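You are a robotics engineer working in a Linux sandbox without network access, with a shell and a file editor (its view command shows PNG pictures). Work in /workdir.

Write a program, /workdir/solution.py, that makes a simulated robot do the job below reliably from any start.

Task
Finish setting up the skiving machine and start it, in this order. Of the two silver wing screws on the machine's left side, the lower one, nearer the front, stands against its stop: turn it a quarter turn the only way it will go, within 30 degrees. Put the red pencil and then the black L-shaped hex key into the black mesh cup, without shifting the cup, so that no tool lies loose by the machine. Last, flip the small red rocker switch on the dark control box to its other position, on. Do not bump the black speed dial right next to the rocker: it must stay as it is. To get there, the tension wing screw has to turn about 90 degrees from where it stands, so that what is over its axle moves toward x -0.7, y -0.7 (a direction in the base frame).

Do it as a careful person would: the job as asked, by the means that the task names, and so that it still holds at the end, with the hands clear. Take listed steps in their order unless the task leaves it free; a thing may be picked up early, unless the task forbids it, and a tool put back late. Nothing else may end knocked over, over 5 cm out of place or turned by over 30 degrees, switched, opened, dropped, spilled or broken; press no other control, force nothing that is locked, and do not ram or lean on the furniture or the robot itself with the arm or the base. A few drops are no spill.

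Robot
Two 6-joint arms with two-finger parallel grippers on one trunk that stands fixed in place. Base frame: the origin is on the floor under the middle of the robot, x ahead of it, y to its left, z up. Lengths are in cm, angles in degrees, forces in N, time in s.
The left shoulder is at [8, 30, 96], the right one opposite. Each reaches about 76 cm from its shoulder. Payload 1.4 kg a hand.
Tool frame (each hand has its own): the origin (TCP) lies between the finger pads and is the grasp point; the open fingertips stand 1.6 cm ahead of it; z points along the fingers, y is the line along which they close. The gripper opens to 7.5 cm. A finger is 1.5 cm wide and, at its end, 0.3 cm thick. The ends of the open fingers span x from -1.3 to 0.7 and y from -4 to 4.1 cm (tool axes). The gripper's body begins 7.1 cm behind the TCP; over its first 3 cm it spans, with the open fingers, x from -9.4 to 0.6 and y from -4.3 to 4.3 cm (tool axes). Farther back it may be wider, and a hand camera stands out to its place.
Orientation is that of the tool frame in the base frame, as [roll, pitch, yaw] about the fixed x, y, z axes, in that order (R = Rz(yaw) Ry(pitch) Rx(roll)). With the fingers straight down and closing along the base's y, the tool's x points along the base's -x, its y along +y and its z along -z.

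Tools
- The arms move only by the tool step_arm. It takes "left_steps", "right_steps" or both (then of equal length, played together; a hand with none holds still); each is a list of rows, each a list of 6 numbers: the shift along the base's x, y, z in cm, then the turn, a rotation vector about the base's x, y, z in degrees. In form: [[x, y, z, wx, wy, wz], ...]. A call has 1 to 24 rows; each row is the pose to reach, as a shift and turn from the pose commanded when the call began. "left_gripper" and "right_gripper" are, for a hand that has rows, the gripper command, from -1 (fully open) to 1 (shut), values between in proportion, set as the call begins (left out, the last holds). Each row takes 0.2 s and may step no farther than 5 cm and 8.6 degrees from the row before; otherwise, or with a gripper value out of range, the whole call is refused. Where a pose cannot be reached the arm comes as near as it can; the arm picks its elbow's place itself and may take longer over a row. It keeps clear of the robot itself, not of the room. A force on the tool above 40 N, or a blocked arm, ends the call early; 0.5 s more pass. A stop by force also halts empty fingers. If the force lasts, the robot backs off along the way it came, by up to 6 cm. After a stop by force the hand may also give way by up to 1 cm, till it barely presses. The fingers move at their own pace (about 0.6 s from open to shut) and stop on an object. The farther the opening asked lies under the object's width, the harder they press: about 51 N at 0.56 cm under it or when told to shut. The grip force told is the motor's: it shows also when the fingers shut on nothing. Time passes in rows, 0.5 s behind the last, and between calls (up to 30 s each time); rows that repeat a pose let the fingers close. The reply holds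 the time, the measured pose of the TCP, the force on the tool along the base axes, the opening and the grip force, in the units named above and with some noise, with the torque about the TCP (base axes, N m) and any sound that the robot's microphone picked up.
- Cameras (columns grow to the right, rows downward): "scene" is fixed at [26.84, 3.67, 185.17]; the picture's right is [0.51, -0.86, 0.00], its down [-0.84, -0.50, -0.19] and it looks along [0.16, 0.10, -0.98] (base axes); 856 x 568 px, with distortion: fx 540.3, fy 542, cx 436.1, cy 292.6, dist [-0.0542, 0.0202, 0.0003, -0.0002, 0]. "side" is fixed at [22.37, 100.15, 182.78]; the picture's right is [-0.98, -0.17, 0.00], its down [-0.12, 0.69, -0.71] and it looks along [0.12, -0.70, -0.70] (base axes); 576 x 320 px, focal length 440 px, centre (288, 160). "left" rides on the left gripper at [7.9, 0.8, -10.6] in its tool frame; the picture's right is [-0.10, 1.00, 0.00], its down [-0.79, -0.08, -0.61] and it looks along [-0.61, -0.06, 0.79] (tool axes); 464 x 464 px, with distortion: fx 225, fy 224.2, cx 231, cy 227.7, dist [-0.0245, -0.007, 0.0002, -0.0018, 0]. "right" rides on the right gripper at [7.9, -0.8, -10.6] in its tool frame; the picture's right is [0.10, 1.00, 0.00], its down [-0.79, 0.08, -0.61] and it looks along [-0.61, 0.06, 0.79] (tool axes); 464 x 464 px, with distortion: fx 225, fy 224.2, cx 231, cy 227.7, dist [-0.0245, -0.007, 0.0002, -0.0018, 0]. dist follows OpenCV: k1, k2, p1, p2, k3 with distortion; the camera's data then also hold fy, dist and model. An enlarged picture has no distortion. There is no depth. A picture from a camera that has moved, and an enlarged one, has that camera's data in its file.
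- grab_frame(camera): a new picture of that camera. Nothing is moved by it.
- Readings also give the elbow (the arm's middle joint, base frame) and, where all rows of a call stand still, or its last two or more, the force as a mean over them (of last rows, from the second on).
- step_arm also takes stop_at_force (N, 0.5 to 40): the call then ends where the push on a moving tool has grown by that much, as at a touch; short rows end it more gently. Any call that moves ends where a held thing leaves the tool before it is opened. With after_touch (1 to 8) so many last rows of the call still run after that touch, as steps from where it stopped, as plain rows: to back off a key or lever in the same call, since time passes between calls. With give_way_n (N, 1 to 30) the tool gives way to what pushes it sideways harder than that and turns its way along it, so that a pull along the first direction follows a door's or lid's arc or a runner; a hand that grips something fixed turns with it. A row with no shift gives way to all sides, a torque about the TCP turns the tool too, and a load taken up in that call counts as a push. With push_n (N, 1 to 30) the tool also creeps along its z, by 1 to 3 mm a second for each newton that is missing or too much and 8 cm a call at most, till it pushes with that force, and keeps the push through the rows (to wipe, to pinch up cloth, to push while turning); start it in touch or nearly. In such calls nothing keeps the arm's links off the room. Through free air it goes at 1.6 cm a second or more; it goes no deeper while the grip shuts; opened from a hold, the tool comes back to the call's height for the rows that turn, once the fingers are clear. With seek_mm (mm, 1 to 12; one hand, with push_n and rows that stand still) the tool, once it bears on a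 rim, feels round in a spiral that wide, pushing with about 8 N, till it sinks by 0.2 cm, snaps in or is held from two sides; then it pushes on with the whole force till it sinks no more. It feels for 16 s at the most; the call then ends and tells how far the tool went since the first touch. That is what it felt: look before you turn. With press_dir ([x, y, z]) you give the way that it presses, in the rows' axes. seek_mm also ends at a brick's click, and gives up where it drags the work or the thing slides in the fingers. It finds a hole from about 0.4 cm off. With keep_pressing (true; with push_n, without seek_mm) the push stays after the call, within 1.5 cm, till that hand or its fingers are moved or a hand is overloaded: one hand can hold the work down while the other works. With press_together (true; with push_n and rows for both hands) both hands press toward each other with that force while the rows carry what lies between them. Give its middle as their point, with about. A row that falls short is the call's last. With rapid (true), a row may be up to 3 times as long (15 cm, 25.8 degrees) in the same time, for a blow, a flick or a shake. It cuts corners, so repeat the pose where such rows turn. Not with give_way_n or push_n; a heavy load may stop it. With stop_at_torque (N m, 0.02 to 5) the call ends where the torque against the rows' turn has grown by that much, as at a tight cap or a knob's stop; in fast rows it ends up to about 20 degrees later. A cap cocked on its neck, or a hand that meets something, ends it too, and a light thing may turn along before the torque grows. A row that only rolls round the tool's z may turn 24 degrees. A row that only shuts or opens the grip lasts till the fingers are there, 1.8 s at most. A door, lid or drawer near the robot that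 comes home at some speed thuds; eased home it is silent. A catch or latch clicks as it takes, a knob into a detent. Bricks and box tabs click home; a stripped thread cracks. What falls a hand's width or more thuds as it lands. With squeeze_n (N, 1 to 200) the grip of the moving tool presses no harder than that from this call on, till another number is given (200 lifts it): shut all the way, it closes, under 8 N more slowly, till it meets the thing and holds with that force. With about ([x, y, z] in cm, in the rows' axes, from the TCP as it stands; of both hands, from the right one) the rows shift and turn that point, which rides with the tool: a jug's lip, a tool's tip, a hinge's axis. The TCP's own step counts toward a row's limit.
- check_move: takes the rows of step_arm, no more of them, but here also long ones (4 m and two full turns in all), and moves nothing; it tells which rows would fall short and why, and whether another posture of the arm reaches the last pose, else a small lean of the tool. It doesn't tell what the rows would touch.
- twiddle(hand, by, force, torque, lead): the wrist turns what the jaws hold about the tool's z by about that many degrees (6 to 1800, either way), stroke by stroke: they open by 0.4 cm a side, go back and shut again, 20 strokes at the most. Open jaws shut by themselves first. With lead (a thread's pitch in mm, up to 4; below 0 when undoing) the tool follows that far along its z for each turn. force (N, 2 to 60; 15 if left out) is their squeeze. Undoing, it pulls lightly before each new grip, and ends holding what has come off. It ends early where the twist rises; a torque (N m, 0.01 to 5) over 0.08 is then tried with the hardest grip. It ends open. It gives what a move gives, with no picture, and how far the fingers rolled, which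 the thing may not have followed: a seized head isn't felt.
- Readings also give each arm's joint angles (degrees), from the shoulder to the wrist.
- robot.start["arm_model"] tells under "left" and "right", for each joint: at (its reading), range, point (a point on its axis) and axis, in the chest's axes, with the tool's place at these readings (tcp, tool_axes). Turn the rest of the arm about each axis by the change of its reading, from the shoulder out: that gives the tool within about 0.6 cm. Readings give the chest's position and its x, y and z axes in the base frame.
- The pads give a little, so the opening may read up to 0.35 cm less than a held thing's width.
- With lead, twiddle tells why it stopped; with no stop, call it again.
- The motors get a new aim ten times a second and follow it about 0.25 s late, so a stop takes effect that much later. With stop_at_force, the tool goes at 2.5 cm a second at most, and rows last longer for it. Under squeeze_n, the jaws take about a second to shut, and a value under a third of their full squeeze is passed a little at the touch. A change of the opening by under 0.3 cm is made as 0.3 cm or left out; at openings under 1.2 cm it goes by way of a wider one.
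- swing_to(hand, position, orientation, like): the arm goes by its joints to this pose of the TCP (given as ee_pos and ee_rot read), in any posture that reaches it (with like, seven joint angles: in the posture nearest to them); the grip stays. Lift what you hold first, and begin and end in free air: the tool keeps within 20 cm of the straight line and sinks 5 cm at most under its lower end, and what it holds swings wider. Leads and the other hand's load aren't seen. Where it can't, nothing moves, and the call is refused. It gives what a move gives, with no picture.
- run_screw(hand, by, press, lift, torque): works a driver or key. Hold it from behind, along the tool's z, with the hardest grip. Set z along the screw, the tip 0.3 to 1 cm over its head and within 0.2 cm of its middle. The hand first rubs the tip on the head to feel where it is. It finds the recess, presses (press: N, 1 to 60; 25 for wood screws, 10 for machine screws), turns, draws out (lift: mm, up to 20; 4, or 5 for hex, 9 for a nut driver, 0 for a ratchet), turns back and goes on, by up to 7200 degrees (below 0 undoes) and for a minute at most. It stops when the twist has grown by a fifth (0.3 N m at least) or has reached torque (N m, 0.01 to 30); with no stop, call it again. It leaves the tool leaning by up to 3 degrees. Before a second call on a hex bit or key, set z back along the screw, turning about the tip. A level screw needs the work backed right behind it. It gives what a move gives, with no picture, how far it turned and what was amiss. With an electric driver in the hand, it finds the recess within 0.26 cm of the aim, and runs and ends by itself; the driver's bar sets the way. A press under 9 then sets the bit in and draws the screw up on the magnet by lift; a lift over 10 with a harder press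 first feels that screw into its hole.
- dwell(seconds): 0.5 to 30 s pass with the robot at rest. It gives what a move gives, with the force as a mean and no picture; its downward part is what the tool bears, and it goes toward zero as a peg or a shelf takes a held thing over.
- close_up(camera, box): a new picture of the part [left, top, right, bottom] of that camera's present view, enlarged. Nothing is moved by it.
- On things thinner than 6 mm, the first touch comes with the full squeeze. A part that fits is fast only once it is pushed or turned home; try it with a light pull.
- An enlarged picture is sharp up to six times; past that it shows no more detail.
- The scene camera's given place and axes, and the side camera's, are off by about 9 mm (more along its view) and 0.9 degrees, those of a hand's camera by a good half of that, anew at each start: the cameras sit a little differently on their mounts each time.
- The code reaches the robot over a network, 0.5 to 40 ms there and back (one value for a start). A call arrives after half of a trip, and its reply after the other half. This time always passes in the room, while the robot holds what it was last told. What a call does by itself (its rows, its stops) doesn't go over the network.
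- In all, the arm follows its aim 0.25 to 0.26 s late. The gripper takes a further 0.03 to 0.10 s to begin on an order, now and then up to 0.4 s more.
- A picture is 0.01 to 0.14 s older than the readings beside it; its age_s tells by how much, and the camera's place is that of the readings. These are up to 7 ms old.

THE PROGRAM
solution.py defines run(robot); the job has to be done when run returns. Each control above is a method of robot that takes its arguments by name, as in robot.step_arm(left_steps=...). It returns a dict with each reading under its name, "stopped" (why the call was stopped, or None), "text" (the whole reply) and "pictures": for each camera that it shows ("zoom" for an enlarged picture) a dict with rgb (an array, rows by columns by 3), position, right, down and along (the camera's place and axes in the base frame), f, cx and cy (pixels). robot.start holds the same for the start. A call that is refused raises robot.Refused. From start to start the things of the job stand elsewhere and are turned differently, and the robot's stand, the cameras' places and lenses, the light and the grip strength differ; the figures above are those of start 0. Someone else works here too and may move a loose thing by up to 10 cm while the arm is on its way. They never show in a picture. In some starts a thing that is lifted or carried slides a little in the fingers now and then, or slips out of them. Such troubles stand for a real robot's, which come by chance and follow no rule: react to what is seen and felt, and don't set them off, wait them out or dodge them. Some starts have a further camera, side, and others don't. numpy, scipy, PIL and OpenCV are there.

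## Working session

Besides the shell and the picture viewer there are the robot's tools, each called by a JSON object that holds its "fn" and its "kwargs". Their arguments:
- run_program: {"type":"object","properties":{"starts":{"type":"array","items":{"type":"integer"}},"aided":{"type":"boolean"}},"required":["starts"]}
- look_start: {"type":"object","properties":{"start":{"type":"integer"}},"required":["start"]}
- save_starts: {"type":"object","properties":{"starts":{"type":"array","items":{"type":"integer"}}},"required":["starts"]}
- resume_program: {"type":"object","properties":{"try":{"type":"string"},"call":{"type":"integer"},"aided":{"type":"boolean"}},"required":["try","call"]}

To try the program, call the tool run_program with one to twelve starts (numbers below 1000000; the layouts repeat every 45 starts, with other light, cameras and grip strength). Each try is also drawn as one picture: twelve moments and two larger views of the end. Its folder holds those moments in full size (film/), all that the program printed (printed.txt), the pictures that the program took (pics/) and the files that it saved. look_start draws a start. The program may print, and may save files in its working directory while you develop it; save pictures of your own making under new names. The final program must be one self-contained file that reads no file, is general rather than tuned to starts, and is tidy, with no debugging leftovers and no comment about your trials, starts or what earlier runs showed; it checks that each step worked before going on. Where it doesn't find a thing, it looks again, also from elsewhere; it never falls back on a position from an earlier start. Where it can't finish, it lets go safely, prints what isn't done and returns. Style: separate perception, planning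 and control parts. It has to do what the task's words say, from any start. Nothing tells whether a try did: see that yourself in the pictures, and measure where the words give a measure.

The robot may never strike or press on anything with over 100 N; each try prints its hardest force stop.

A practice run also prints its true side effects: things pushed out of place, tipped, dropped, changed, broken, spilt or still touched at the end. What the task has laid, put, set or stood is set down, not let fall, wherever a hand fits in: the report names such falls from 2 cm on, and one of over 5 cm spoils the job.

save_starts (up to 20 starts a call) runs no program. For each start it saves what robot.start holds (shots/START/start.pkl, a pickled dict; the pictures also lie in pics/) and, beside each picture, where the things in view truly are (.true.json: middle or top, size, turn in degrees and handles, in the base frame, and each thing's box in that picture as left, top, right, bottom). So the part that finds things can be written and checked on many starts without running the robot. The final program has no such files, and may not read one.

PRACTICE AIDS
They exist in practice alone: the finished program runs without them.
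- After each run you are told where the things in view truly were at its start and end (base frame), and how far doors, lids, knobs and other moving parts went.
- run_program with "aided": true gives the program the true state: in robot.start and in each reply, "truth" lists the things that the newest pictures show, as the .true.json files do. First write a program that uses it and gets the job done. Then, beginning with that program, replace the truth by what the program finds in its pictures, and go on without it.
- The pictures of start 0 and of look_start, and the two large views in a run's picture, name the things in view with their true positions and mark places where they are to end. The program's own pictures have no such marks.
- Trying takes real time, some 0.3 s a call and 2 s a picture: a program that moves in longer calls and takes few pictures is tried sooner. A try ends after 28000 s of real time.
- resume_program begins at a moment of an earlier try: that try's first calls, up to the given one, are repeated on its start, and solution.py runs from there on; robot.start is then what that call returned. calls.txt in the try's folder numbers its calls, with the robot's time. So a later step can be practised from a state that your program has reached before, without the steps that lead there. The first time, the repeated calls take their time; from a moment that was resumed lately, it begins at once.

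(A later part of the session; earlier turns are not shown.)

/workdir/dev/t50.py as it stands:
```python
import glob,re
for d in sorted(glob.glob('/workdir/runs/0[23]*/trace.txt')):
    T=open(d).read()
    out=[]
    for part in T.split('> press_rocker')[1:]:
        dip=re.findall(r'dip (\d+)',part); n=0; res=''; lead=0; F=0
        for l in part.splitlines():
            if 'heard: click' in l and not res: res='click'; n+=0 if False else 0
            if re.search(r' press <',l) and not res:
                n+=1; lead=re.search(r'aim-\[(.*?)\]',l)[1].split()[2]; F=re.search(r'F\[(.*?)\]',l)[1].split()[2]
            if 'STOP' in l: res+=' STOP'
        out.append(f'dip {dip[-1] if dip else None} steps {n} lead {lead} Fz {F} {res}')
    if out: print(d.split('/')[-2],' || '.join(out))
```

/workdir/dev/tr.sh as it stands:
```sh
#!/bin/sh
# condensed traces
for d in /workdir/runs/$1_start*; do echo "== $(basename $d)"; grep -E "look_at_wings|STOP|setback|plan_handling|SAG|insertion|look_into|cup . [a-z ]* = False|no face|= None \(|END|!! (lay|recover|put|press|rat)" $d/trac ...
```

{"fn": "run_program", "kwargs": {"starts": [30,31,32,33,34,63,70], "aided": true}}

```text
start 30: the program ran to its end; ended at 544 s after 287 calls; force stops 0; side effects: none; picture: runs/035_start30/film.png
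truly, at the start (base frame, cm): tension wing screw middle [50.5, 63.9, 83.3], turned to -180.0 degrees (shut -180.0, open 180.0); pencil middle [36.7, 26.9, 78.4], turned 52.0 degrees; pen pot middle [52.5, 15.2, 82.9], turned 136.0 degrees; hex key middle [33.6, 10.1, 78.2], turned -51.0 degrees; skiver switch middle [67.5, 14.8, 83.1], turned to 9.0 degrees (shut 9.0, open -9.0); speed dial middle [71.0, 11.0, 83.4], turned to -45.0 degrees (shut -45.0, open 45.0); brown leather middle [26.6, 60.3, 78.4], turned to -0.0 degrees (shut 0.0, open 80.0); brown leather middle [24.2, 57.0, 78.4], turned to -0.0 degrees (shut 0.0, open 80.0); tan leather pocket middle [22.3, 54.8, 78.4], turned -41.0 degrees; chestnut leather pocket middle [29.0, 62.2, 78.4], turned -52.0 degrees; brown leather middle [20.3, 52.5, 78.4], turned to -0.0 degrees (shut 0.0, open 80.0); brown leather middle [31.3, 64.1, 78.4], turned to -0.0 degrees (shut 0.0, open 80.0); tan back panel middle [20.0, 75.9, 78.4], turned -43.0 degrees; brown leather middle [34.6, 66.5, 78.4], turned to 0.0 degrees (shut 0.0, open 80.0); gridded work mat middle [14.8, 76.4, 78.1], turned -45.0 degrees; skived tan pocket middle [36.4, 68.9, 78.4], turned 144.0 degrees
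truly, at the end (base frame, cm): tension wing screw middle [50.5, 63.9, 83.3], turned to -92.7 degrees (shut -180.0, open 180.0); pencil middle [51.0, 15.9, 85.5], turned -1.0 degrees; pen pot middle [52.5, 15.2, 82.9], turned 136.0 degrees; hex key middle [51.2, 15.1, 83.1], turned -14.0 degrees; skiver switch middle [67.6, 14.8, 83.1], turned to -9.0 degrees (shut 9.0, open -9.0); speed dial middle [71.0, 11.0, 83.4], turned to -45.0 degrees (shut -45.0, open 45.0); foot lift lever middle [50.6, 51.6, 103.7], turned to -0.0 degrees (shut 0.0, open 60.0); thickness dial middle [58.7, 54.2, 108.0], turned to 0.0 degrees (shut -60.0, open 120.0); presser foot middle [55.4, 52.2, 95.3], slid to 0.06 (shut 0.0, open 0.8); brown leather middle [46.6, 49.5, 87.9], turned to 0.6 degrees (shut 0.0, open 80.0); tan leather pocket middle [48.5, 51.4, 89.2], turned -45.0 degrees; brown leather middle [50.5, 53.4, 90.4], turned to -0.5 degrees (shut 0.0, open 80.0); small knurled knob middle [47.1, 47.7, 83.9], turned to 0.0 degrees (shut -180.0, open 180.0); emery roller middle [54.0, 51.8, 88.7], turned to 1335.2 degrees (shut 0.0, open 360.0); roller tilt knob middle [41.4, 51.7, 82.9], turned to 0.0 degrees (shut -180.0, open 180.0); edge guide middle [57.4, 58.1, 91.8], slid to 0.0 (shut 0.0, open 0.5)
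truly, parts that move: tension wing screw turns from -180 (shut) to 180 (open) degrees: -180 at the start, -180 to -92.7 on the way, -92.7 at the end; skiver switch turns from 9 (shut) to -9 (open) degrees: 9 at the start, -9 to 9 on the way, -9 at the end; speed dial turns from -45 (shut) to 45 (open) degrees: -45 at the start, -45 to -45 on the way, -45 at the end; brown leather turns from 0 (shut) to 80 (open) degrees: -0 at the start, -0 to -0 on the way, -0 at the end; brown leather turns from 0 (shut) to 80 (open) degrees: -0 at the start, -0 to -0 on the way, -0 at the end; brown leather turns from 0 (shut) to 80 (open) degrees: -0 at the start, -0 to -0 on the way, -0 at the end; brown leather turns from 0 (shut) to 80 (open) degrees: -0 at the start, -0 to -0 on the way, -0 at the end; brown leather turns from 0 (shut) to 80 (open) degrees: 0 at the start, 0 to 0 on the way, 0 at the end
All done.

start 31: the program ran to its end; ended at 402 s after 244 calls; force stops 0; side effects: none; picture: runs/035_start31/film.png
truly, at the start (base frame, cm): tension wing screw middle [50.5, 63.9, 83.3], turned to -180.0 degrees (shut -180.0, open 180.0); pencil middle [21.8, 30.0, 78.4], turned 141.0 degrees; pen pot middle [53.8, 11.7, 82.9], turned 33.0 degrees; hex key middle [20.9, 19.2, 78.2], turned 112.0 degrees; skiver switch middle [67.5, 14.8, 83.1], turned to 9.0 degrees (shut 9.0, open -9.0); speed dial middle [71.0, 11.0, 83.4], turned to -45.0 degrees (shut -45.0, open 45.0); brown leather middle [24.2, 57.0, 78.4], turned to -0.0 degrees (shut 0.0, open 80.0); brown leather middle [26.6, 60.3, 78.4], turned to -0.0 degrees (shut 0.0, open 80.0); tan leather pocket middle [22.3, 54.8, 78.4], turned -41.0 degrees; brown leather middle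 [20.3, 52.5, 78.4], turned to -0.0 degrees (shut 0.0, open 80.0); chestnut leather pocket middle [29.0, 62.2, 78.4], turned -52.0 degrees; brown leather middle [31.3, 64.1, 78.4], turned to -0.0 degrees (shut 0.0, open 80.0); tan back panel middle [20.0, 75.9, 78.4], turned -43.0 degrees; gridded work mat middle [14.8, 76.4, 78.1], turned -45.0 degrees; brown leather middle [34.6, 66.5, 78.4], turned to 0.0 degrees (shut 0.0, open 80.0); chestnut trial strip middle [30.8, 48.4, 78.1], turned -49.0 degrees
truly, at the end (base frame, cm): tension wing screw middle [50.5, 63.9, 83.3], turned to -93.3 degrees (shut -180.0, open 180.0); pencil middle [54.2, 10.2, 85.5], turned 87.0 degrees; pen pot middle [53.8, 11.7, 82.9], turned 33.0 degrees; hex key middle [54.3, 12.0, 82.5], turned 179.0 degrees; skiver switch middle [67.6, 14.8, 83.1], turned to -9.0 degrees (shut 9.0, open -9.0); speed dial middle [71.0, 11.0, 83.4], turned to -45.0 degrees (shut -45.0, open 45.0); foot lift lever middle [50.6, 51.6, 103.7], turned to -0.0 degrees (shut 0.0, open 60.0); thickness dial middle [58.7, 54.2, 108.0], turned to 0.0 degrees (shut -60.0, open 120.0); presser foot middle [55.4, 52.2, 95.3], slid to 0.06 (shut 0.0, open 0.8); brown leather middle [46.6, 49.5, 87.9], turned to 0.6 degrees (shut 0.0, open 80.0); tan leather pocket middle [48.5, 51.4, 89.2], turned -45.0 degrees; brown leather middle [50.5, 53.4, 90.4], turned to -0.5 degrees (shut 0.0, open 80.0); small knurled knob middle [47.1, 47.7, 83.9], turned to 0.0 degrees (shut -180.0, open 180.0); emery roller middle [54.0, 51.8, 88.7], turned to 1309.9 degrees (shut 0.0, open 360.0); roller tilt knob middle [41.4, 51.7, 82.9], turned to 0.0 degrees (shut -180.0, open 180.0); edge guide middle [57.4, 58.1, 91.8], slid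 to 0.0 (shut 0.0, open 0.5)
truly, parts that move: tension wing screw turns from -180 (shut) to 180 (open) degrees: -180 at the start, -180 to -93.3 on the way, -93.3 at the end; skiver switch turns from 9 (shut) to -9 (open) degrees: 9 at the start, -9 to 9 on the way, -9 at the end; speed dial turns from -45 (shut) to 45 (open) degrees: -45 at the start, -45 to -45 on the way, -45 at the end; brown leather turns from 0 (shut) to 80 (open) degrees: -0 at the start, -0 to -0 on the way, -0 at the end; brown leather turns from 0 (shut) to 80 (open) degrees: -0 at the start, -0 to -0 on the way, -0 at the end; brown leather turns from 0 (shut) to 80 (open) degrees: -0 at the start, -0 to -0 on the way, -0 at the end; brown leather turns from 0 (shut) to 80 (open) degrees: -0 at the start, -0 to -0 on the way, -0 at the end; brown leather turns from 0 (shut) to 80 (open) degrees: 0 at the start, 0 to 0 on the way, -0 at the end
All done.

start 32: the program ran to its end; ended at 471 s after 263 calls; force stops 0; side effects: none; picture: runs/035_start32/film.png
truly, at the start (base frame, cm): tension wing screw middle [57.5, 56.9, 83.3], turned to -180.0 degrees (shut -180.0, open 180.0); pencil middle [25.9, 26.2, 78.4], turned 117.0 degrees; pen pot middle [45.0, 12.6, 82.9], turned -173.0 degrees; hex key middle [26.6, 10.5, 78.2], turned -3.0 degrees; skiver switch middle [74.6, 7.7, 83.1], turned to 9.0 degrees (shut 9.0, open -9.0); speed dial middle [78.1, 4.0, 83.4], turned to -45.0 degrees (shut -45.0, open 45.0); gridded work mat middle [21.9, 69.3, 78.1], turned -45.0 degrees; tan back panel middle [27.1, 68.8, 78.4], turned -43.0 degrees; brown leather middle [33.6, 53.3, 78.4], turned to -0.0 degrees (shut 0.0, open 80.0); brown leather middle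 [31.3, 50.0, 78.4], turned to -0.0 degrees (shut 0.0, open 80.0); chestnut leather pocket middle [36.1, 55.2, 78.4], turned -52.0 degrees; tan leather pocket middle [29.3, 47.7, 78.4], turned -41.0 degrees; brown leather middle [38.4, 57.0, 78.4], turned to -0.0 degrees (shut 0.0, open 80.0); brown leather middle [27.3, 45.4, 78.4], turned to -0.0 degrees (shut 0.0, open 80.0); chestnut lining panel middle [8.5, 70.0, 78.4], turned -50.0 degrees; black leather strap middle [34.3, 74.6, 78.4], turned 43.0 degrees
truly, at the end (base frame, cm): tension wing screw middle [57.5, 56.9, 83.3], turned to -93.7 degrees (shut -180.0, open 180.0); pencil middle [43.2, 12.9, 85.5], turned -41.0 degrees; pen pot middle [45.0, 12.6, 82.9], turned -173.0 degrees; hex key middle [45.1, 12.3, 82.1], turned 42.0 degrees; skiver switch middle [74.6, 7.7, 83.1], turned to -9.0 degrees (shut 9.0, open -9.0); speed dial middle [78.1, 4.0, 83.4], turned to -45.0 degrees (shut -45.0, open 45.0); foot lift lever middle [57.7, 44.5, 103.7], turned to -0.0 degrees (shut 0.0, open 60.0); thickness dial middle [65.8, 47.1, 108.0], turned to 0.0 degrees (shut -60.0, open 120.0); brown leather middle [53.6, 42.4, 87.9], turned to 0.6 degrees (shut 0.0, open 80.0); tan leather pocket middle [55.6, 44.4, 89.2], turned -45.0 degrees; presser foot middle [62.5, 45.1, 95.3], slid to 0.06 (shut 0.0, open 0.8); brown leather middle [57.5, 46.3, 90.4], turned to -0.5 degrees (shut 0.0, open 80.0); roller tilt knob middle [48.5, 44.7, 82.9], turned to 0.0 degrees (shut -180.0, open 180.0); small knurled knob middle [54.2, 40.6, 83.9], turned to 0.0 degrees (shut -180.0, open 180.0); chestnut trial strip middle [37.8, 41.4, 78.1], turned -49.0 degrees; brown leather middle [27.3, 45.4, 78.4], turned to -0.0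 degrees (shut 0.0, open 80.0)
truly, parts that move: tension wing screw turns from -180 (shut) to 180 (open) degrees: -180 at the start, -180 to -93.7 on the way, -93.7 at the end; skiver switch turns from 9 (shut) to -9 (open) degrees: 9 at the start, -9 to 9 on the way, -9 at the end; speed dial turns from -45 (shut) to 45 (open) degrees: -45 at the start, -45 to -45 on the way, -45 at the end; brown leather turns from 0 (shut) to 80 (open) degrees: -0 at the start, -0 to -0 on the way, -0 at the end; brown leather turns from 0 (shut) to 80 (open) degrees: -0 at the start, -0 to -0 on the way, -0 at the end; brown leather turns from 0 (shut) to 80 (open) degrees: -0 at the start, -0 to -0 on the way, -0 at the end; brown leather turns from 0 (shut) to 80 (open) degrees: -0 at the start, -0 to -0 on the way, -0 at the end; foot lift lever turns from 0 (shut) to 60 (open) degrees: -0 at the start, -0 to -0 on the way, -0 at the end
All done.

start 33: the program ran to its end; ended at 409 s after 234 calls; force stops 0; side effects: none; picture: runs/035_start33/film.png
truly, at the start (base frame, cm): tension wing screw middle [46.9, 60.4, 83.3], turned to -180.0 degrees (shut -180.0, open 180.0); pencil middle [42.1, 27.4, 78.4], turned 121.0 degrees; pen pot middle [59.8, 2.5, 82.9], turned 18.0 degrees; hex key middle [35.6, 11.9, 78.2], turned -80.0 degrees; skiver switch middle [64.0, 11.2, 83.1], turned to 9.0 degrees (shut 9.0, open -9.0); speed dial middle [67.5, 7.5, 83.4], turned to -45.0 degrees (shut -45.0, open 45.0); chestnut leather pocket middle [25.5, 58.7, 78.4], turned -52.0 degrees; brown leather middle [23.0, 56.8, 78.4], turned to -0.0 degrees (shut 0.0, open 80.0); brown leather middle [27.8, 60.5, 78.4], turned to -0.0 degrees (shut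 0.0, open 80.0); brown leather middle [20.7, 53.5, 78.4], turned to -0.0 degrees (shut 0.0, open 80.0); brown leather middle [31.1, 62.9, 78.4], turned to 0.0 degrees (shut 0.0, open 80.0); tan leather pocket middle [18.7, 51.3, 78.4], turned -41.0 degrees; skived tan pocket middle [32.9, 65.4, 78.4], turned 144.0 degrees; brown leather middle [16.7, 48.9, 78.4], turned to -0.0 degrees (shut 0.0, open 80.0); tan back panel middle [16.5, 72.3, 78.4], turned -43.0 degrees; brown leather middle [34.6, 67.8, 78.4], turned to 0.0 degrees (shut 0.0, open 80.0)
truly, at the end (base frame, cm): tension wing screw middle [46.9, 60.4, 83.3], turned to -94.6 degrees (shut -180.0, open 180.0); pencil middle [59.7, 1.1, 85.5], turned 77.0 degrees; pen pot middle [59.8, 2.6, 82.9], turned 18.0 degrees; hex key middle [59.8, 2.7, 82.1], turned 177.0 degrees; skiver switch middle [64.0, 11.3, 83.1], turned to -9.0 degrees (shut 9.0, open -9.0); speed dial middle [67.5, 7.5, 83.4], turned to -45.0 degrees (shut -45.0, open 45.0); foot lift lever middle [47.1, 48.1, 103.7], turned to -0.0 degrees (shut 0.0, open 60.0); thickness dial middle [55.2, 50.6, 108.0], turned to 0.0 degrees (shut -60.0, open 120.0); presser foot middle [51.9, 48.7, 95.3], slid to 0.06 (shut 0.0, open 0.8); tan leather pocket middle [45.0, 47.9, 89.2], turned -45.0 degrees; brown leather middle [43.0, 45.9, 87.9], turned to 0.6 degrees (shut 0.0, open 80.0); brown leather middle [46.9, 49.8, 90.4], turned to -0.5 degrees (shut 0.0, open 80.0); emery roller middle [50.4, 48.3, 88.7], turned to 1091.4 degrees (shut 0.0, open 360.0); small knurled knob middle [43.6, 44.1, 83.9], turned to 0.0 degrees (shut -180.0, open 180.0); edge guide middle [53.9, 54.6, 91.8], slid to 0.0 (shut 0.0, open 0.5); roller tilt knob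 middle [37.9, 48.2, 82.9], turned to 0.0 degrees (shut -180.0, open 180.0)
truly, parts that move: tension wing screw turns from -180 (shut) to 180 (open) degrees: -180 at the start, -180 to -94.6 on the way, -94.6 at the end; skiver switch turns from 9 (shut) to -9 (open) degrees: 9 at the start, -9 to 9 on the way, -9 at the end; speed dial turns from -45 (shut) to 45 (open) degrees: -45 at the start, -45 to -45 on the way, -45 at the end; brown leather turns from 0 (shut) to 80 (open) degrees: -0 at the start, -0 to -0 on the way, -0 at the end; brown leather turns from 0 (shut) to 80 (open) degrees: -0 at the start, -0 to -0 on the way, -0 at the end; brown leather turns from 0 (shut) to 80 (open) degrees: -0 at the start, -0 to -0 on the way, -0 at the end; brown leather turns from 0 (shut) to 80 (open) degrees: 0 at the start, 0 to 0 on the way, 0 at the end; brown leather turns from 0 (shut) to 80 (open) degrees: -0 at the start, -0 to -0 on the way, -0 at the end
All done.

start 34: the program ran to its end; ended at 414 s after 225 calls; force stops 0; side effects: none; picture: runs/035_start34/film.png
truly, at the start (base frame, cm): tension wing screw middle [75.9, 14.5, 83.3], turned to -180.0 degrees (shut -180.0, open 180.0); pencil middle [35.3, 5.2, 78.4], turned -25.0 degrees; pen pot middle [31.8, -22.0, 82.9], turned 80.0 degrees; hex key middle [26.4, -5.0, 78.2], turned -85.0 degrees; skiver switch middle [53.2, -32.3, 83.1], turned to 9.0 degrees (shut 9.0, open -9.0); speed dial middle [53.0, -37.4, 83.4], turned to -45.0 degrees (shut -45.0, open 45.0); brown leather middle [46.4, 27.8, 78.4], turned to -0.0 degrees (shut 0.0, open 80.0); tan leather pocket middle [49.5, 28.0, 78.4], turned -86.0 degrees; brown leather middle [52.5,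 28.2, 78.4], turned to -0.0 degrees (shut 0.0, open 80.0); brown leather middle [56.5, 28.9, 78.4], turned to -0.0 degrees (shut 0.0, open 80.0); chestnut trial strip middle [51.0, 17.5, 78.1], turned -94.0 degrees; chestnut leather pocket middle [59.5, 28.5, 78.4], turned -97.0 degrees; chestnut leather offcut middle [55.0, -16.5, 78.1], turned -140.0 degrees; brown leather middle [62.5, 28.1, 78.4], turned to -0.0 degrees (shut 0.0, open 80.0); tan leather offcut middle [53.5, 11.5, 78.1], turned -60.0 degrees; roller tilt knob middle [60.9, 12.3, 82.9], turned to 0.0 degrees (shut -180.0, open 180.0)
truly, at the end (base frame, cm): tension wing screw middle [75.9, 14.5, 83.3], turned to -83.3 degrees (shut -180.0, open 180.0); pencil middle [30.9, -20.4, 85.5], turned -82.0 degrees; pen pot middle [31.8, -21.9, 82.9], turned 80.0 degrees; hex key middle [32.0, -20.1, 83.2], turned -11.0 degrees; skiver switch middle [53.2, -32.3, 83.1], turned to -9.0 degrees (shut 9.0, open -9.0); speed dial middle [53.0, -37.4, 83.4], turned to -45.0 degrees (shut -45.0, open 45.0); brown leather middle [46.4, 27.8, 78.4], turned to -0.0 degrees (shut 0.0, open 80.0); tan leather pocket middle [49.5, 28.0, 78.4], turned -86.0 degrees
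truly, parts that move: tension wing screw turns from -180 (shut) to 180 (open) degrees: -180 at the start, -180 to -83.3 on the way, -83.3 at the end; skiver switch turns from 9 (shut) to -9 (open) degrees: 9 at the start, -9 to 9 on the way, -9 at the end; speed dial turns from -45 (shut) to 45 (open) degrees: -45 at the start, -45 to -45 on the way, -45 at the end; brown leather turns from 0 (shut) to 80 (open) degrees: -0 at the start, -0 to -0 on the way, -0 at the end; brown leather turns from 0 (shut) to 80 (open) degrees: -0 at the start, -0 to -0 on the way, -0 at the end; brown leather turns from 0 (shut) to 80 (open) degrees: -0 at the start, -0 to -0 on the way, -0 at the end; brown leather turns from 0 (shut) to 80 (open) degrees: -0 at the start, -0 to -0 on the way, -0 at the end; roller tilt knob turns from -180 (shut) to 180 (open) degrees: 0 at the start, 0 to 0 on the way, 0 at the end
All done.

start 63: the program ran to its end; ended at 443 s after 251 calls; force stops 0; side effects: none; picture: runs/035_start63/film.png
truly, at the start (base frame, cm): tension wing screw middle [57.5, 49.8, 83.3], turned to -180.0 degrees (shut -180.0, open 180.0); pencil middle [31.5, 12.5, 78.4], turned 131.0 degrees; pen pot middle [49.0, -12.2, 82.9], turned -177.0 degrees; hex key middle [27.6, 5.4, 78.2], turned -102.0 degrees; skiver switch middle [74.6, 0.6, 83.1], turned to 9.0 degrees (shut 9.0, open -9.0); speed dial middle [78.1, -3.1, 83.4], turned to -45.0 degrees (shut -45.0, open 45.0); tan leather offcut middle [44.1, 31.5, 78.1], turned -15.0 degrees; chestnut trial strip middle [37.8, 34.3, 78.1], turned -49.0 degrees; roller tilt knob middle [48.5, 37.6, 82.9], turned to 0.0 degrees (shut -180.0, open 180.0); roller height knob middle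 [48.7, 37.8, 80.1], turned to 0.0 degrees (shut -180.0, open 180.0); brown leather middle [53.6, 35.3, 87.9], turned to 0.6 degrees (shut 0.0, open 80.0); small knurled knob middle [54.2, 33.5, 83.9], turned to 0.0 degrees (shut -180.0, open 180.0); tan leather pocket middle [55.6, 37.3, 89.2], turned -45.0 degrees; tan leather pocket middle [29.3, 40.7, 78.4], turned -41.0 degrees; brown leather middle [27.3, 38.3, 78.4], turned to -0.0 degrees (shut 0.0, open 80.0); brown leather middle [31.3, 42.9, 78.4], turned to -0.0 degrees (shut 0.0, open 80.0)
truly, at the end (base frame, cm): tension wing screw middle [57.5, 49.8, 83.3], turned to -94.3 degrees (shut -180.0, open 180.0); pencil middle [48.5, -14.0, 85.5], turned 108.0 degrees; pen pot middle [49.0, -12.2, 82.9], turned -176.0 degrees; hex key middle [48.3, -12.2, 82.7], turned 21.0 degrees; skiver switch middle [74.6, 0.7, 83.1], turned to -9.0 degrees (shut 9.0, open -9.0); speed dial middle [78.1, -3.1, 83.4], turned to -45.0 degrees (shut -45.0, open 45.0); foot lift lever middle [57.7, 37.5, 103.7], turned to -0.0 degrees (shut 0.0, open 60.0); thickness dial middle [65.8, 40.0, 108.0], turned to 0.0 degrees (shut -60.0, open 120.0); tan leather pocket middle [55.6, 37.3, 89.2], turned -45.0 degrees; brown leather middle [53.6, 35.3, 87.9], turned to 0.6 degrees (shut 0.0, open 80.0); brown leather middle [57.5, 39.2, 90.4], turned to -0.5 degrees (shut 0.0, open 80.0); presser foot middle [62.5, 38.1, 95.3], slid to 0.06 (shut 0.0, open 0.8); roller tilt knob middle [48.5, 37.6, 82.9], turned to 0.0 degrees (shut -180.0, open 180.0); emery roller middle [61.0, 37.7, 88.7], turned to 1254.6 degrees (shut 0.0, open 360.0); brown leather middle [31.3, 42.9, 78.4], turned to -0.0 degrees (shut 0.0, open 80.0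); tan leather pocket middle [29.4, 40.7, 78.4], turned -41.0 degrees
truly, parts that move: tension wing screw turns from -180 (shut) to 180 (open) degrees: -180 at the start, -180 to -94.3 on the way, -94.3 at the end; skiver switch turns from 9 (shut) to -9 (open) degrees: 9 at the start, -9 to 9 on the way, -9 at the end; speed dial turns from -45 (shut) to 45 (open) degrees: -45 at the start, -45 to -45 on the way, -45 at the end; roller tilt knob turns from -180 (shut) to 180 (open) degrees: 0 at the start, 0 to 0 on the way, 0 at the end; roller height knob turns from -180 (shut) to 180 (open) degrees: 0 at the start, 0 to 0 on the way, 0 at the end; brown leather turns from 0 (shut) to 80 (open) degrees: 0.6 at the start, 0.6 to 0.6 on the way, 0.6 at the end; small knurled knob turns from -180 (shut) to 180 (open) degrees: 0 at the start, 0 to 0 on the way, 0 at the end; brown leather turns from 0 (shut) to 80 (open) degrees: -0 at the start, -0 to -0 on the way, -0 at the end
All done.

start 70: the program ran to its end; ended at 384 s after 216 calls; force stops 0; side effects: none; picture: runs/035_start70/film.png
truly, at the start (base frame, cm): tension wing screw middle [57.5, 49.8, 83.3], turned to -180.0 degrees (shut -180.0, open 180.0); pencil middle [41.6, 10.6, 78.4], turned 72.0 degrees; pen pot middle [48.0, -16.5, 82.9], turned -121.0 degrees; hex key middle [34.0, -2.1, 78.2], turned -125.0 degrees; skiver switch middle [74.6, 0.6, 83.1], turned to 9.0 degrees (shut 9.0, open -9.0); speed dial middle [78.1, -3.1, 83.4], turned to -45.0 degrees (shut -45.0, open 45.0); tan back panel middle [27.1, 61.7, 78.4], turned -43.0 degrees; gridded work mat middle [21.9, 62.2, 78.1], turned -45.0 degrees; black leather middle [38.0, 63.5, 78.4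], turned to 0.0 degrees (shut 0.0, open 80.0); chestnut leather pocket middle [36.1, 48.1, 78.4], turned -52.0 degrees; brown leather middle [38.4, 49.9, 78.4], turned to -0.0 degrees (shut 0.0, open 80.0); brown leather middle [33.6, 46.2, 78.4], turned to -0.0 degrees (shut 0.0, open 80.0); black leather strap middle [34.3, 67.5, 78.4], turned 43.0 degrees; brown leather middle [41.7, 52.3, 78.4], turned to 0.0 degrees (shut 0.0, open 80.0); skived tan pocket middle [43.5, 54.8, 78.4], turned 144.0 degrees; brown leather middle [31.3, 42.9, 78.4], turned to -0.0 degrees (shut 0.0, open 80.0)
truly, at the end (base frame, cm): tension wing screw middle [57.5, 49.8, 83.3], turned to -94.7 degrees (shut -180.0, open 180.0); pencil middle [47.5, -18.0, 85.6], turned -98.0 degrees; pen pot middle [48.0, -16.5, 82.9], turned -121.0 degrees; hex key middle [48.1, -16.5, 82.0], turned -62.0 degrees; skiver switch middle [74.6, 0.7, 83.1], turned to -9.0 degrees (shut 9.0, open -9.0); speed dial middle [78.1, -3.1, 83.4], turned to -45.0 degrees (shut -45.0, open 45.0); foot lift lever middle [57.7, 37.5, 103.7], turned to -0.0 degrees (shut 0.0, open 60.0); thickness dial middle [65.8, 40.0, 108.0], turned to 0.0 degrees (shut -60.0, open 120.0); tan leather pocket middle [55.6, 37.3, 89.2], turned -45.0 degrees; brown leather middle [53.6, 35.3, 87.9], turned to 0.6 degrees (shut 0.0, open 80.0); brown leather middle [57.5, 39.2, 90.4], turned to -0.5 degrees (shut 0.0, open 80.0); presser foot middle [62.5, 38.1, 95.3], slid to 0.06 (shut 0.0, open 0.8); roller tilt knob middle [48.5, 37.6, 82.9], turned to 0.0 degrees (shut -180.0, open 180.0); tan leather pocket middle [29.4, 40.7, 78.4], turned -41.0 degrees; brown leather middle [31.3, 42.9, 78.4], turned to 0.0 degrees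 (shut 0.0, open 80.0); brown leather middle [27.3, 38.3, 78.4], turned to -0.0 degrees (shut 0.0, open 80.0)
truly, parts that move: tension wing screw turns from -180 (shut) to 180 (open) degrees: -180 at the start, -180 to -94.7 on the way, -94.7 at the end; skiver switch turns from 9 (shut) to -9 (open) degrees: 9 at the start, -9 to 9 on the way, -9 at the end; speed dial turns from -45 (shut) to 45 (open) degrees: -45 at the start, -45 to -45 on the way, -45 at the end; black leather turns from 0 (shut) to 80 (open) degrees: 0 at the start, 0 to 0 on the way, 0 at the end; brown leather turns from 0 (shut) to 80 (open) degrees: -0 at the start, -0 to -0 on the way, 0 at the end; brown leather turns from 0 (shut) to 80 (open) degrees: -0 at the start, -0 to -0 on the way, -0 at the end; brown leather turns from 0 (shut) to 80 (open) degrees: 0 at the start, 0 to 0 on the way, 0 at the end; brown leather turns from 0 (shut) to 80 (open) degrees: -0 at the start, -0 to -0 on the way, 0 at the end
All done.
```

```bash
cd /workdir; python3 dev/t50.py | grep 035; sh dev/tr.sh 035 | grep -E "==|STOP|setback|SAG|no face|None|False"
```

```text
035_start30 dip 55 steps 3 lead -3.1 Fz 4.4 click
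035_start31 dip 51 steps 6 lead -5.2 Fz 4.8 click
035_start32 dip 31 steps 5 lead -6.7 Fz 5.5  STOP || dip 34 steps 5 lead -6.5 Fz 5.4 click
035_start33 dip 56 steps 2 lead -2.2 Fz 3.8 click
035_start34 dip 75 steps 1 lead -1.3 Fz 4. click
035_start63 dip 25 steps 5 lead -7. Fz 5.2  STOP || dip 26 steps 4 lead -5.6 Fz 5.2 click
035_start70 dip 21 steps 3 lead -4.3 Fz 3.7 click
== 035_start30
95 spot L pencil = None (0.56) T[36.7, 26.9, 78.4] 52.0 0 [78.0, 78.8]
102 plan_handling pencil = (L [ 2. 0. 180. 20. 0. 0.] None 0.01) 
151 plan_handling hex key = (R [-3.5 0. 0. 10. 14. 0. ] None 2.84) 
156 setback the right hand has no room at the hex key
175 STOP stopped in row 9 (left hand): the held thing left the tool; the commanded pose is now the measured on
176 setback the hex key is not between the fingers
185 plan_handling hex key = (R [-3.5 0. 0. 0. 0. 0. ] None 3.40) 
200 STOP stopped in row 14 (right hand): the held thing left the tool; the commanded pose is now the measured 
201 setback the hex key is not between the fingers
215 plan_handling hex key = (L [ -3.5 0. 0. 30. -14. 0. ] None 3.64) 
== 035_start31
99 plan_handling pencil = (L [ 2. 0. 180. 20. 0. 0.] None 0.00) 
108 setback the pencil is not between the fingers
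121 plan_handling pencil = (L [ 2. 0. 180. 20. 0. 0.] None 0.01) 
169 plan_handling hex key = (L [-3.5 0. 0. 20. 0. 0. ] None 1.86) 
216 spot L control box = None (38/0.49 37/0.47) T[67.5, 14.8, 83.1] 9.0
== 035_start32
95 plan_handling pencil = (L [ 2. 0. 180. 20. 0. 0.] None 0.01) 
169 plan_handling hex key = (L [-3.5 0. 0. 30. 0. 0. ] None 1.59) 
228 STOP stopped in row 6 (left hand): the arm was blocked (hand on something outside); the commanded pose is 
== 035_start33
96 plan_handling pencil = (L [ 2. 0. 180. 10. 0. 0.] None 0.09) 
132 lower_into_cup L pencil = False ((11/0.85 [ 0.1 -0.2 0.1]) (8/0.30 [ 0.3 -0.2 0.7])) T[59.9, 1.6, 91.9] 86
169 plan_handling hex key = (L [-3.5 0. 0. 30. 0. 0. ] None 1.59) 
== 035_start34
109 plan_handling pencil = (R [ 2. 0. 180. 20. 0. 0.] None 0.01) 
161 plan_handling hex key = (R [-3.5 0. 0. 20. 0. 0. ] None 3.91) 
== 035_start63
96 plan_handling pencil = (R [ 2. 0. 180. 20. 0. 0.] None 0.04) 
151 plan_handling hex key = (L [-3.5 0. 0. 30. 0. 0. ] None 2.10) 
220 STOP stopped in row 6 (left hand): the arm was blocked (hand on something outside); the commanded pose is 
== 035_start70
97 plan_handling pencil = (L [-2. 0. 0. 20. 0. 0.] None 0.02) 
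148 plan_handling hex key = (L [-3.5 0. 0. 30. 0. 0. ] None 2.05) 
```

```bash
cd /workdir; for s in 32 63; do grep -A36 "> press_rocker" runs/035_start$s/trace.txt | cut -c1-150; done; sed -n '/151 /,/216 /p' runs/035_start30/trace.txt | cut -c1-230
```

```text
213  > press_rocker 1.75
213   plan_press L 1.75 = (<[75.2  9.3 85.2] -89> 1.14) dip 34
213   plan_press R 1.75 = None None
215   spot L control box = <[75.3  7.6 78.2] 46> (58/0.69) T[74.6, 7.7, 83.1] 9.0
215   plan_press L 1.75 = (<[75.2  9.1 85.1] -89> 1.21) dip 31
218   spot L control box = <[74.9  7.2 78.7] 45> (48/0.61) T[74.6, 7.7, 83.1] 9.0
221   spot L control box = <[75.   7.2 78.6] 46> (52/0.64) T[74.6, 7.7, 83.1] 9.0
223   press <[75.1  8.8 85.6] -89> aim-[-0.2  0.  -1.8] w0.0 F[0.4 0.4 2.4]
224   press <[75.2  8.8 85.5] -88> aim-[-0.8  0.2 -3.1] w0.0 F[-6.4  0.6  3.7]
225   press <[75.2  8.8 85.3] -88> aim-[-1.5  0.3 -4.3] w0.0 F[-3.5  0.6  5.1]
226   press <[75.3  9.  85.3] -88> aim-[-2.1  0.3 -5.5] w0.0 F[ 0.3 -0.2  3. ]
227   press <[75.3  8.9 85.2] -88> aim-[-2.7  0.6 -6.7] w0.0 F[ 0.5 -0.4  5.5]
228   STOP stopped in row 6 (left hand): the arm was blocked (hand on something outside); the commanded pose is now the measured one <[75.6  8.8 85.8]
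229   press <[75.3  8.9 85.4] -88> aim-[-0.5 -0.  -1.6] w0.0 F[ 2.2 -0.1  2.6]
235   spot L control box = <[75.3  7.2 78.6] 46> (53/0.64) T[74.6, 7.7, 83.1] 9.0
236  look_at_rocker = -9 (19.29 0.27) T[74.6, 7.7, 83.1] 9.0
236  > press_rocker 1.60
236   plan_press L 1.60 = (<[75.2  8.9 85.4] -106> 1.29) dip 30
236   plan_press R 1.60 = None None
239   spot L control box = <[74.9  6.8 78.2] 45> (57/0.70) T[74.6, 7.7, 83.1] 9.0
239   plan_press L 1.60 = (<[74.8  8.4 85.1] -93> 1.15) dip 34
244   spot L control box = <[75.1  7.7 78.4] 45> (56/0.68) T[74.6, 7.7, 83.1] 9.0
246   spot L control box = <[75.1  7.7 78.5] 46> (60/0.71) T[74.6, 7.7, 83.1] 9.0
248   press <[75.2  9.1 85.6] -92> aim-[-0.2  0.2 -1.6] w0.0 F[-3.4  0.7  2.9]
249   press <[75.3  9.1 85.5] -92> aim-[-0.8  0.3 -2.8] w0.0 F[-6.1  1.6  2.2]
250   press <[75.3  9.1 85.4] -92> aim-[-1.4  0.5 -4.1] w0.0 F[-4.5  1.7  4.1]
251   press <[75.3  9.1 85.3] -92> aim-[-2.   0.7 -5.3] w0.0 F[-11.7   3.3   5. ]
252   press <[75.3  9.1 85.3] -92> aim-[-2.6  0.8 -6.5] w0.0 F[-3.9  0.6  5.4]
252   heard: click
253   press <[75.1  9.2 84.8] -92> aim-[-3.1  0.9 -7.2] w0.0 F[-3.3  0.4  6.1]
254   press <[75.3  9.2 85.1] -92> aim-[-0.3  0.1 -1. ] w0.0 F[ 1.5 -0.7  0.3]
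259   spot L control box = <[75.   7.5 78.5] 46> (56/0.67) T[74.6, 7.7, 83.1] -9.0
260  look_at_rocker = 9 (0.45 12.53) T[74.6, 7.7, 83.1] -9.0
263  END cpu 42 t 471.4
201  > press_rocker 1.75
201   plan_press L 1.75 = (<[74.2  1.6 85.2] -97> 1.46) dip 27
201   plan_press R 1.75 = (<[74.1  0.6 85.2] -63> 1.86) dip 19
206   spot L control box = <[74.6 -0.1 78.6] 46> (54/0.65) T[74.6, 0.6, 83.1] 9.0
206   plan_press L 1.75 = (<[74.5  1.6 85.3] -95> 1.51) dip 25
210   spot L control box = <[74.6  0.5 78.7] 45> (61/0.73) T[74.6, 0.6, 83.1] 9.0
213   spot L control box = <[74.5  0.5 78.9] 46> (62/0.76) T[74.6, 0.6, 83.1] 9.0
215   press <[74.6  2.2 85.6] -95> aim-[-0.2  0.  -1.6] w0.0 F[ 0.9 -0.4  0.7]
216   press <[74.8  2.2 85.4] -95> aim-[-0.8  0.3 -2.9] w0.0 F[-8.8  4.1  4.3]
217   press <[74.8  2.2 85.3] -95> aim-[-1.3  0.5 -4.3] w0.0 F[-1.7 -0.2  3.5]
218   press <[74.8  2.1 85.3] -95> aim-[-1.9  0.7 -5.7] w0.0 F[ 0.1 -0.5  4.6]
219   press <[74.7  2.  85.2] -95> aim-[-2.4  1.  -7. ] w0.0 F[-3.3  1.8  5.2]
220   STOP stopped in row 6 (left hand): the arm was blocked (hand on something outside); the commanded pose is now the measured one <[75.1  2.1 86.1]
221   press <[74.8  2.1 85.5] -95> aim-[-0.4  0.1 -1.5] w0.0 F[-8.2  3.   2.3]
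227   spot L control box = <[74.7  0.3 78.6] 45> (57/0.68) T[74.6, 0.6, 83.1] 9.0
228  look_at_rocker = -9 (15.22 0.65) T[74.6, 0.6, 83.1] 9.0
228  > press_rocker 1.60
228   plan_press L 1.60 = (<[74.5  2.  85.3] -101> 1.49) dip 26
228   plan_press R 1.60 = (<[74.4  0.8 85.3] -50> 2.14) dip 23
230   spot L control box = <[74.4  0.2 78.5] 46> (48/0.57) T[74.6, 0.6, 83.1] 9.0
230   plan_press L 1.60 = (<[74.2  1.9 85.3] -99> 1.48) dip 26
233   spot L control box = <[74.5  0.  78.9] 45> (51/0.71) T[74.6, 0.6, 83.1] 9.0
235   spot L control box = <[74.4  0.1 78.8] 45> (55/0.71) T[74.6, 0.6, 83.1] 9.0
237   press <[74.4  1.7 85.9] -100> aim-[-0.1  0.1 -1.7] w0.1 F[1.3 0.4 1.1]
238   press <[74.5  1.6 85.8] -100> aim-[-0.7  0.4 -3. ] w0.08 F[-2.3  1.2  3.8]
239   press <[74.6  1.7 85.8] -100> aim-[-1.4  0.5 -4.4] w0.08 F[ 0.3 -0.3  4.8]
240   press <[74.6  1.6 85.6] -100> aim-[-1.9  0.8 -5.6] w0.06 F[-2.9  0.9  5.2]
240   heard: click
241   press <[74.5  1.7 85.1] -100> aim-[-2.3  1.  -6.5] w0.06 F[ 3.8 -0.6  4.1]
242   press <[74.6  1.7 85.4] -100> aim-[-0.3  0.1 -1.1] w0.1 F[-1.   0.6  1. ]
247   spot L control box = <[74.6  0.1 78.8] 46> (55/0.68) T[74.6, 0.7, 83.1] -9.0
248  look_at_rocker = 9 (0.95 20.65) T[74.6, 0.7, 83.1] -9.0
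251  END cpu 36 t 443.4
151   spot L cup = <[52.9 14.1 77.9] 0> (62/0.68) T[52.5, 15.2, 82.9] 136.0 0 
151   plan_handling hex key = (R [-3.5  0.   0.  10.  14.   0. ] None 2.84) 
151   > pick_up R hex key [-3.5  0.   0.  10.  14.   0. ]
156    spot R hex key = <[32.1  8.9 78.2] -51> (0.98) T[33.6, 10.1, 78.2] -51.0 0 [78.0, 78.5]
156    !! pick_up the right hand has no room at the hex key
156   setback the right hand has no room at the hex key
156   > recover R hex key
163   spot L hex key = <[32.3  7.9 78.2] -51> (0.99) T[33.6, 10.1, 78.2] -51.0 0 [78.0, 78.5]
165   spot L cup = <[52.8 14.2 77.9] 0> (60/0.66) T[52.5, 15.2, 82.9] 136.0 0 
165   plan_handling hex key = (L [ -3.5   0.  180.    0.    0.    0. ] <[40.4  7.1 78.2] -13> 3.60) 
165   > pick_up L hex key [ -3.5   0.  180.    0.    0.    0. ]
167    spot L hex key = <[32.2  7.9 78.2] -51> (0.98) T[33.6, 10.1, 78.2] -51.0 0 [78.0, 78.5]
169    spot L hex key = <[32.2  8.2 78.2] -51> (0.91) T[33.6, 10.1, 78.2] -51.0 0 [78.0, 78.5]
172    come_down L <[30.  11.  79.5] 129> = None <[30.  10.9 79.6] 129> aim-[-0.1  0.3  0. ] w3.38 F[0.5 1.3 0.8]
174    measure_load L hex key = 0.00  ((-2.00 0.00) (-15.00 0.00)) T[33.0, 9.6, 78.3] -52.0 0 [78.0, 78.5] <[29.8 10.7 79.5] 129> aim-[ 0.2  0.6 -0.6] w0.42 F[-0.5  0.3  3.8]
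175    STOP stopped in row 9 (left hand): the held thing left the tool; the commanded pose is now the measured one <[29.8 11.  85.7] 129> aim-[0. 0. 0.] w0.0 F[ 0.   0.2 -0.5]
176     !! measure_load the hex key is not between the fingers
176    !! pick_up the hex key is not between the fingers
176   setback the hex key is not between the fingers
176   > recover L hex key
183   spot L hex key = <[31.4  8.1 78.2] -51> (0.99) T[32.6, 10.4, 78.2] -51.0 0 [78.0, 78.5]
185   spot L cup = <[52.9 14.1 77.9] 0> (62/0.68) T[52.5, 15.2, 82.9] 136.0 0 
185   plan_handling hex key = (R [-3.5  0.   0.   0.   0.   0. ] None 3.40) 
185   > pick_up R hex key [-3.5  0.   0.   0.   0.   0. ]
190    spot R hex key = <[31.3  9.  78.2] -51> (0.98) T[32.6, 10.4, 78.2] -51.0 0 [78.0, 78.5]
192    spot R hex key = <[31.2  9.2 78.2] -51> (0.98) T[32.6, 10.4, 78.2] -51.0 0 [78.0, 78.5]
197    come_down R <[29.  12.  79.5] -51> = None <[29.  12.2 80. ] -51> aim-[-0.7 -0.2 -2.4] w3.25 F[1.1 3.  8.7]
199    measure_load R hex key = 0.20  ((0.20 0.95) (-2.50 0.96)) T[32.0, 9.9, 78.3] -51.0 0 [78.0, 78.5] <[28.7 11.7 79.9] -51> aim-[-0.3  0.2 -3. ] w0.45 F[-1.9 -0.8 10.8]
200    STOP stopped in row 14 (right hand): the held thing left the tool; the commanded pose is now the measured one <[28.8 11.9 89.5] -51> aim-[0. 0. 0.] w0.0 F[0.1 0.9 0.5]
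201     !! measure_load the hex key is not between the fingers
201    !! pick_up the hex key is not between the fingers
201   setback the hex key is not between the fingers
201   > recover R hex key
211   spot L hex key = <[26.8  9.2 78.2] -72> (0.28 0.86 0.90) T[25.3, 9.9, 78.2] -75.0 180 [78.0, 78.5]
213   spot L hex key = <[26.7  9.2 78.2] -72> (0.90) T[25.3, 9.9, 78.2] -75.0 180 [78.0, 78.5]
215   spot L cup = <[52.9 14.2 77.9] 0> (56/0.62) T[52.5, 15.2, 82.9] 136.0 0 
215   plan_handling hex key = (L [ -3.5   0.    0.   30.  -14.    0. ] None 3.64) 
215   > pick_up L hex key [ -3.5   0.    0.   30.  -14.    0. ]
219    spot L hex key = <[27.1  9.5 78.2] -73> (0.92) T[25.3, 9.9, 78.2] -75.0 180 [78.0, 78.5]
221    spot L hex key = <[27.1  9.5 78.2] -75> (0.93) T[25.3, 9.9, 78.2] -75.0 180 [78.0, 78.5]
224    come_down L <[26.2 13.6 79.3] -89> = None <[26.3 13.7 80. ] -89> aim-[-0.4 -0.2  0. ] w3.3 F[ 2.8  1.  -0.5]
226    measure_load L hex key = 0.43  ((-0.50 0.78) (0.00 0.78)) T[24.3, 9.7, 78.3] -90.0 179 [78.0, 78.6] <[26.4 13.4 79.8] -89> aim-[-0.4  0.1 -0.6] w0.45 F[-0.6  0.6  4.8]
229    measure_load L hex key = 0.00  ((-0.50 0.68)) T[23.7, 10.1, 90.4] -89.0 178 [90.1, 90.8] <[25.9 13.7 92.2] -88> aim-[ 0.1 -0.2  0.4] w0.45 F[-0.6  0.8 -2.2]
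229   > insert L hex key
233    spot L cup = <[53.1 14.3 78.4] 0> (57/0.65) T[52.5, 15.2, 82.9] 136.0 0 
233     insertion (<[53.1 14.6 89.4] 123> 10.27 4.81) dip 32.0 gap 1.5
241     measure_load L hex key = 0.00  ((-5.00 0.99)) T[53.6, 15.2, 93.9] 173.0 95 [88.9, 98.9] <[53.2 14.9 98.8] 125> aim-[-0.1 -0.3  0.8] w0.45 F[6.  0.7 0.4]
251    lower_into_cup L hex key = True ((14/0.67 [-0.2 -0.3 -0.1]) (18/0.72 [-0.1 -0.4 -0.2]) (27/0.84 [-0.1 -0.6 -0.4]) (33/0.80 [-0.  -0.3 -0.3])) T[53.6, 14.6, 84.6] -176.0 93 [79.6, 89.6] T[52.5, 15.2, 82.9] 136.0 0 
258    spot L cup = <[52.9 14.  78.1] 0> (60/0.67) T[52.5, 15.2, 82.9] 136.0 0 
262    spot L cup = <[52.6 13.8 77.8] 0> (63/0.68) T[52.5, 15.2, 82.9] 136.0 0 
263   look_into_cup hex key = True (0.91 0.82 0.72) [-1.6  0.6  7.5] T[51.0, 15.9, 85.5] -1.0 111 [78.2, 92.8] T[52.5, 15.2, 82.9] 136.0 0 
263  > press_rocker 1.75
263   plan_press L 1.75 = (<[68.5 15.2 85.1] -88> 0.50) dip 54
263   plan_press R 1.75 = None None
265   spot L control box = <[67.9 13.6 78.1] 46> (54/0.71) T[67.5, 14.8, 83.1] 9.0
265   plan_press L 1.75 = (<[68.3 15.3 85.3] -90> 0.49) dip 55
270   spot L control box = <[68.2 13.7 77.9] 45> (41/0.50) T[67.5, 14.8, 83.1] 9.0
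272   spot L control box = <[68.4 13.7 78. ] 45> (45/0.54) T[67.5, 14.8, 83.1] 9.0
274   press <[69.1 15.2 85.3] -91> aim-[-0.3  0.2 -1.5] w0.05 F[ 2.3 -1.4  2. ]
275   press <[69.1 15.2 85.3] -91> aim-[-0.8  0.3 -2.4] w0.05 F[-2.2  0.5  3.7]
276   press <[69.2 15.2 85. ] -91> aim-[-1.4  0.4 -3.1] w0.05 F[-0.7 -0.3  4.4]
276   heard: click
277   press <[69.  15.2 84.6] -91> aim-[-1.9  0.5 -3.6] w0.05 F[-4.4  1.   3.8]
278   press <[69.1 15.3 84.8] -91> aim-[-0.3  0.1 -1. ] w0.05 F[-12.8   2.4  -0.8]
283   spot L control box = <[68.1 13.2 77.9] 46> (52/0.63) T[67.6, 14.8, 83.1] -9.0
284  look_at_rocker = 9 (0.41 18.71) T[67.6, 14.8, 83.1] -9.0
287  END cpu 72 t 544.1
```

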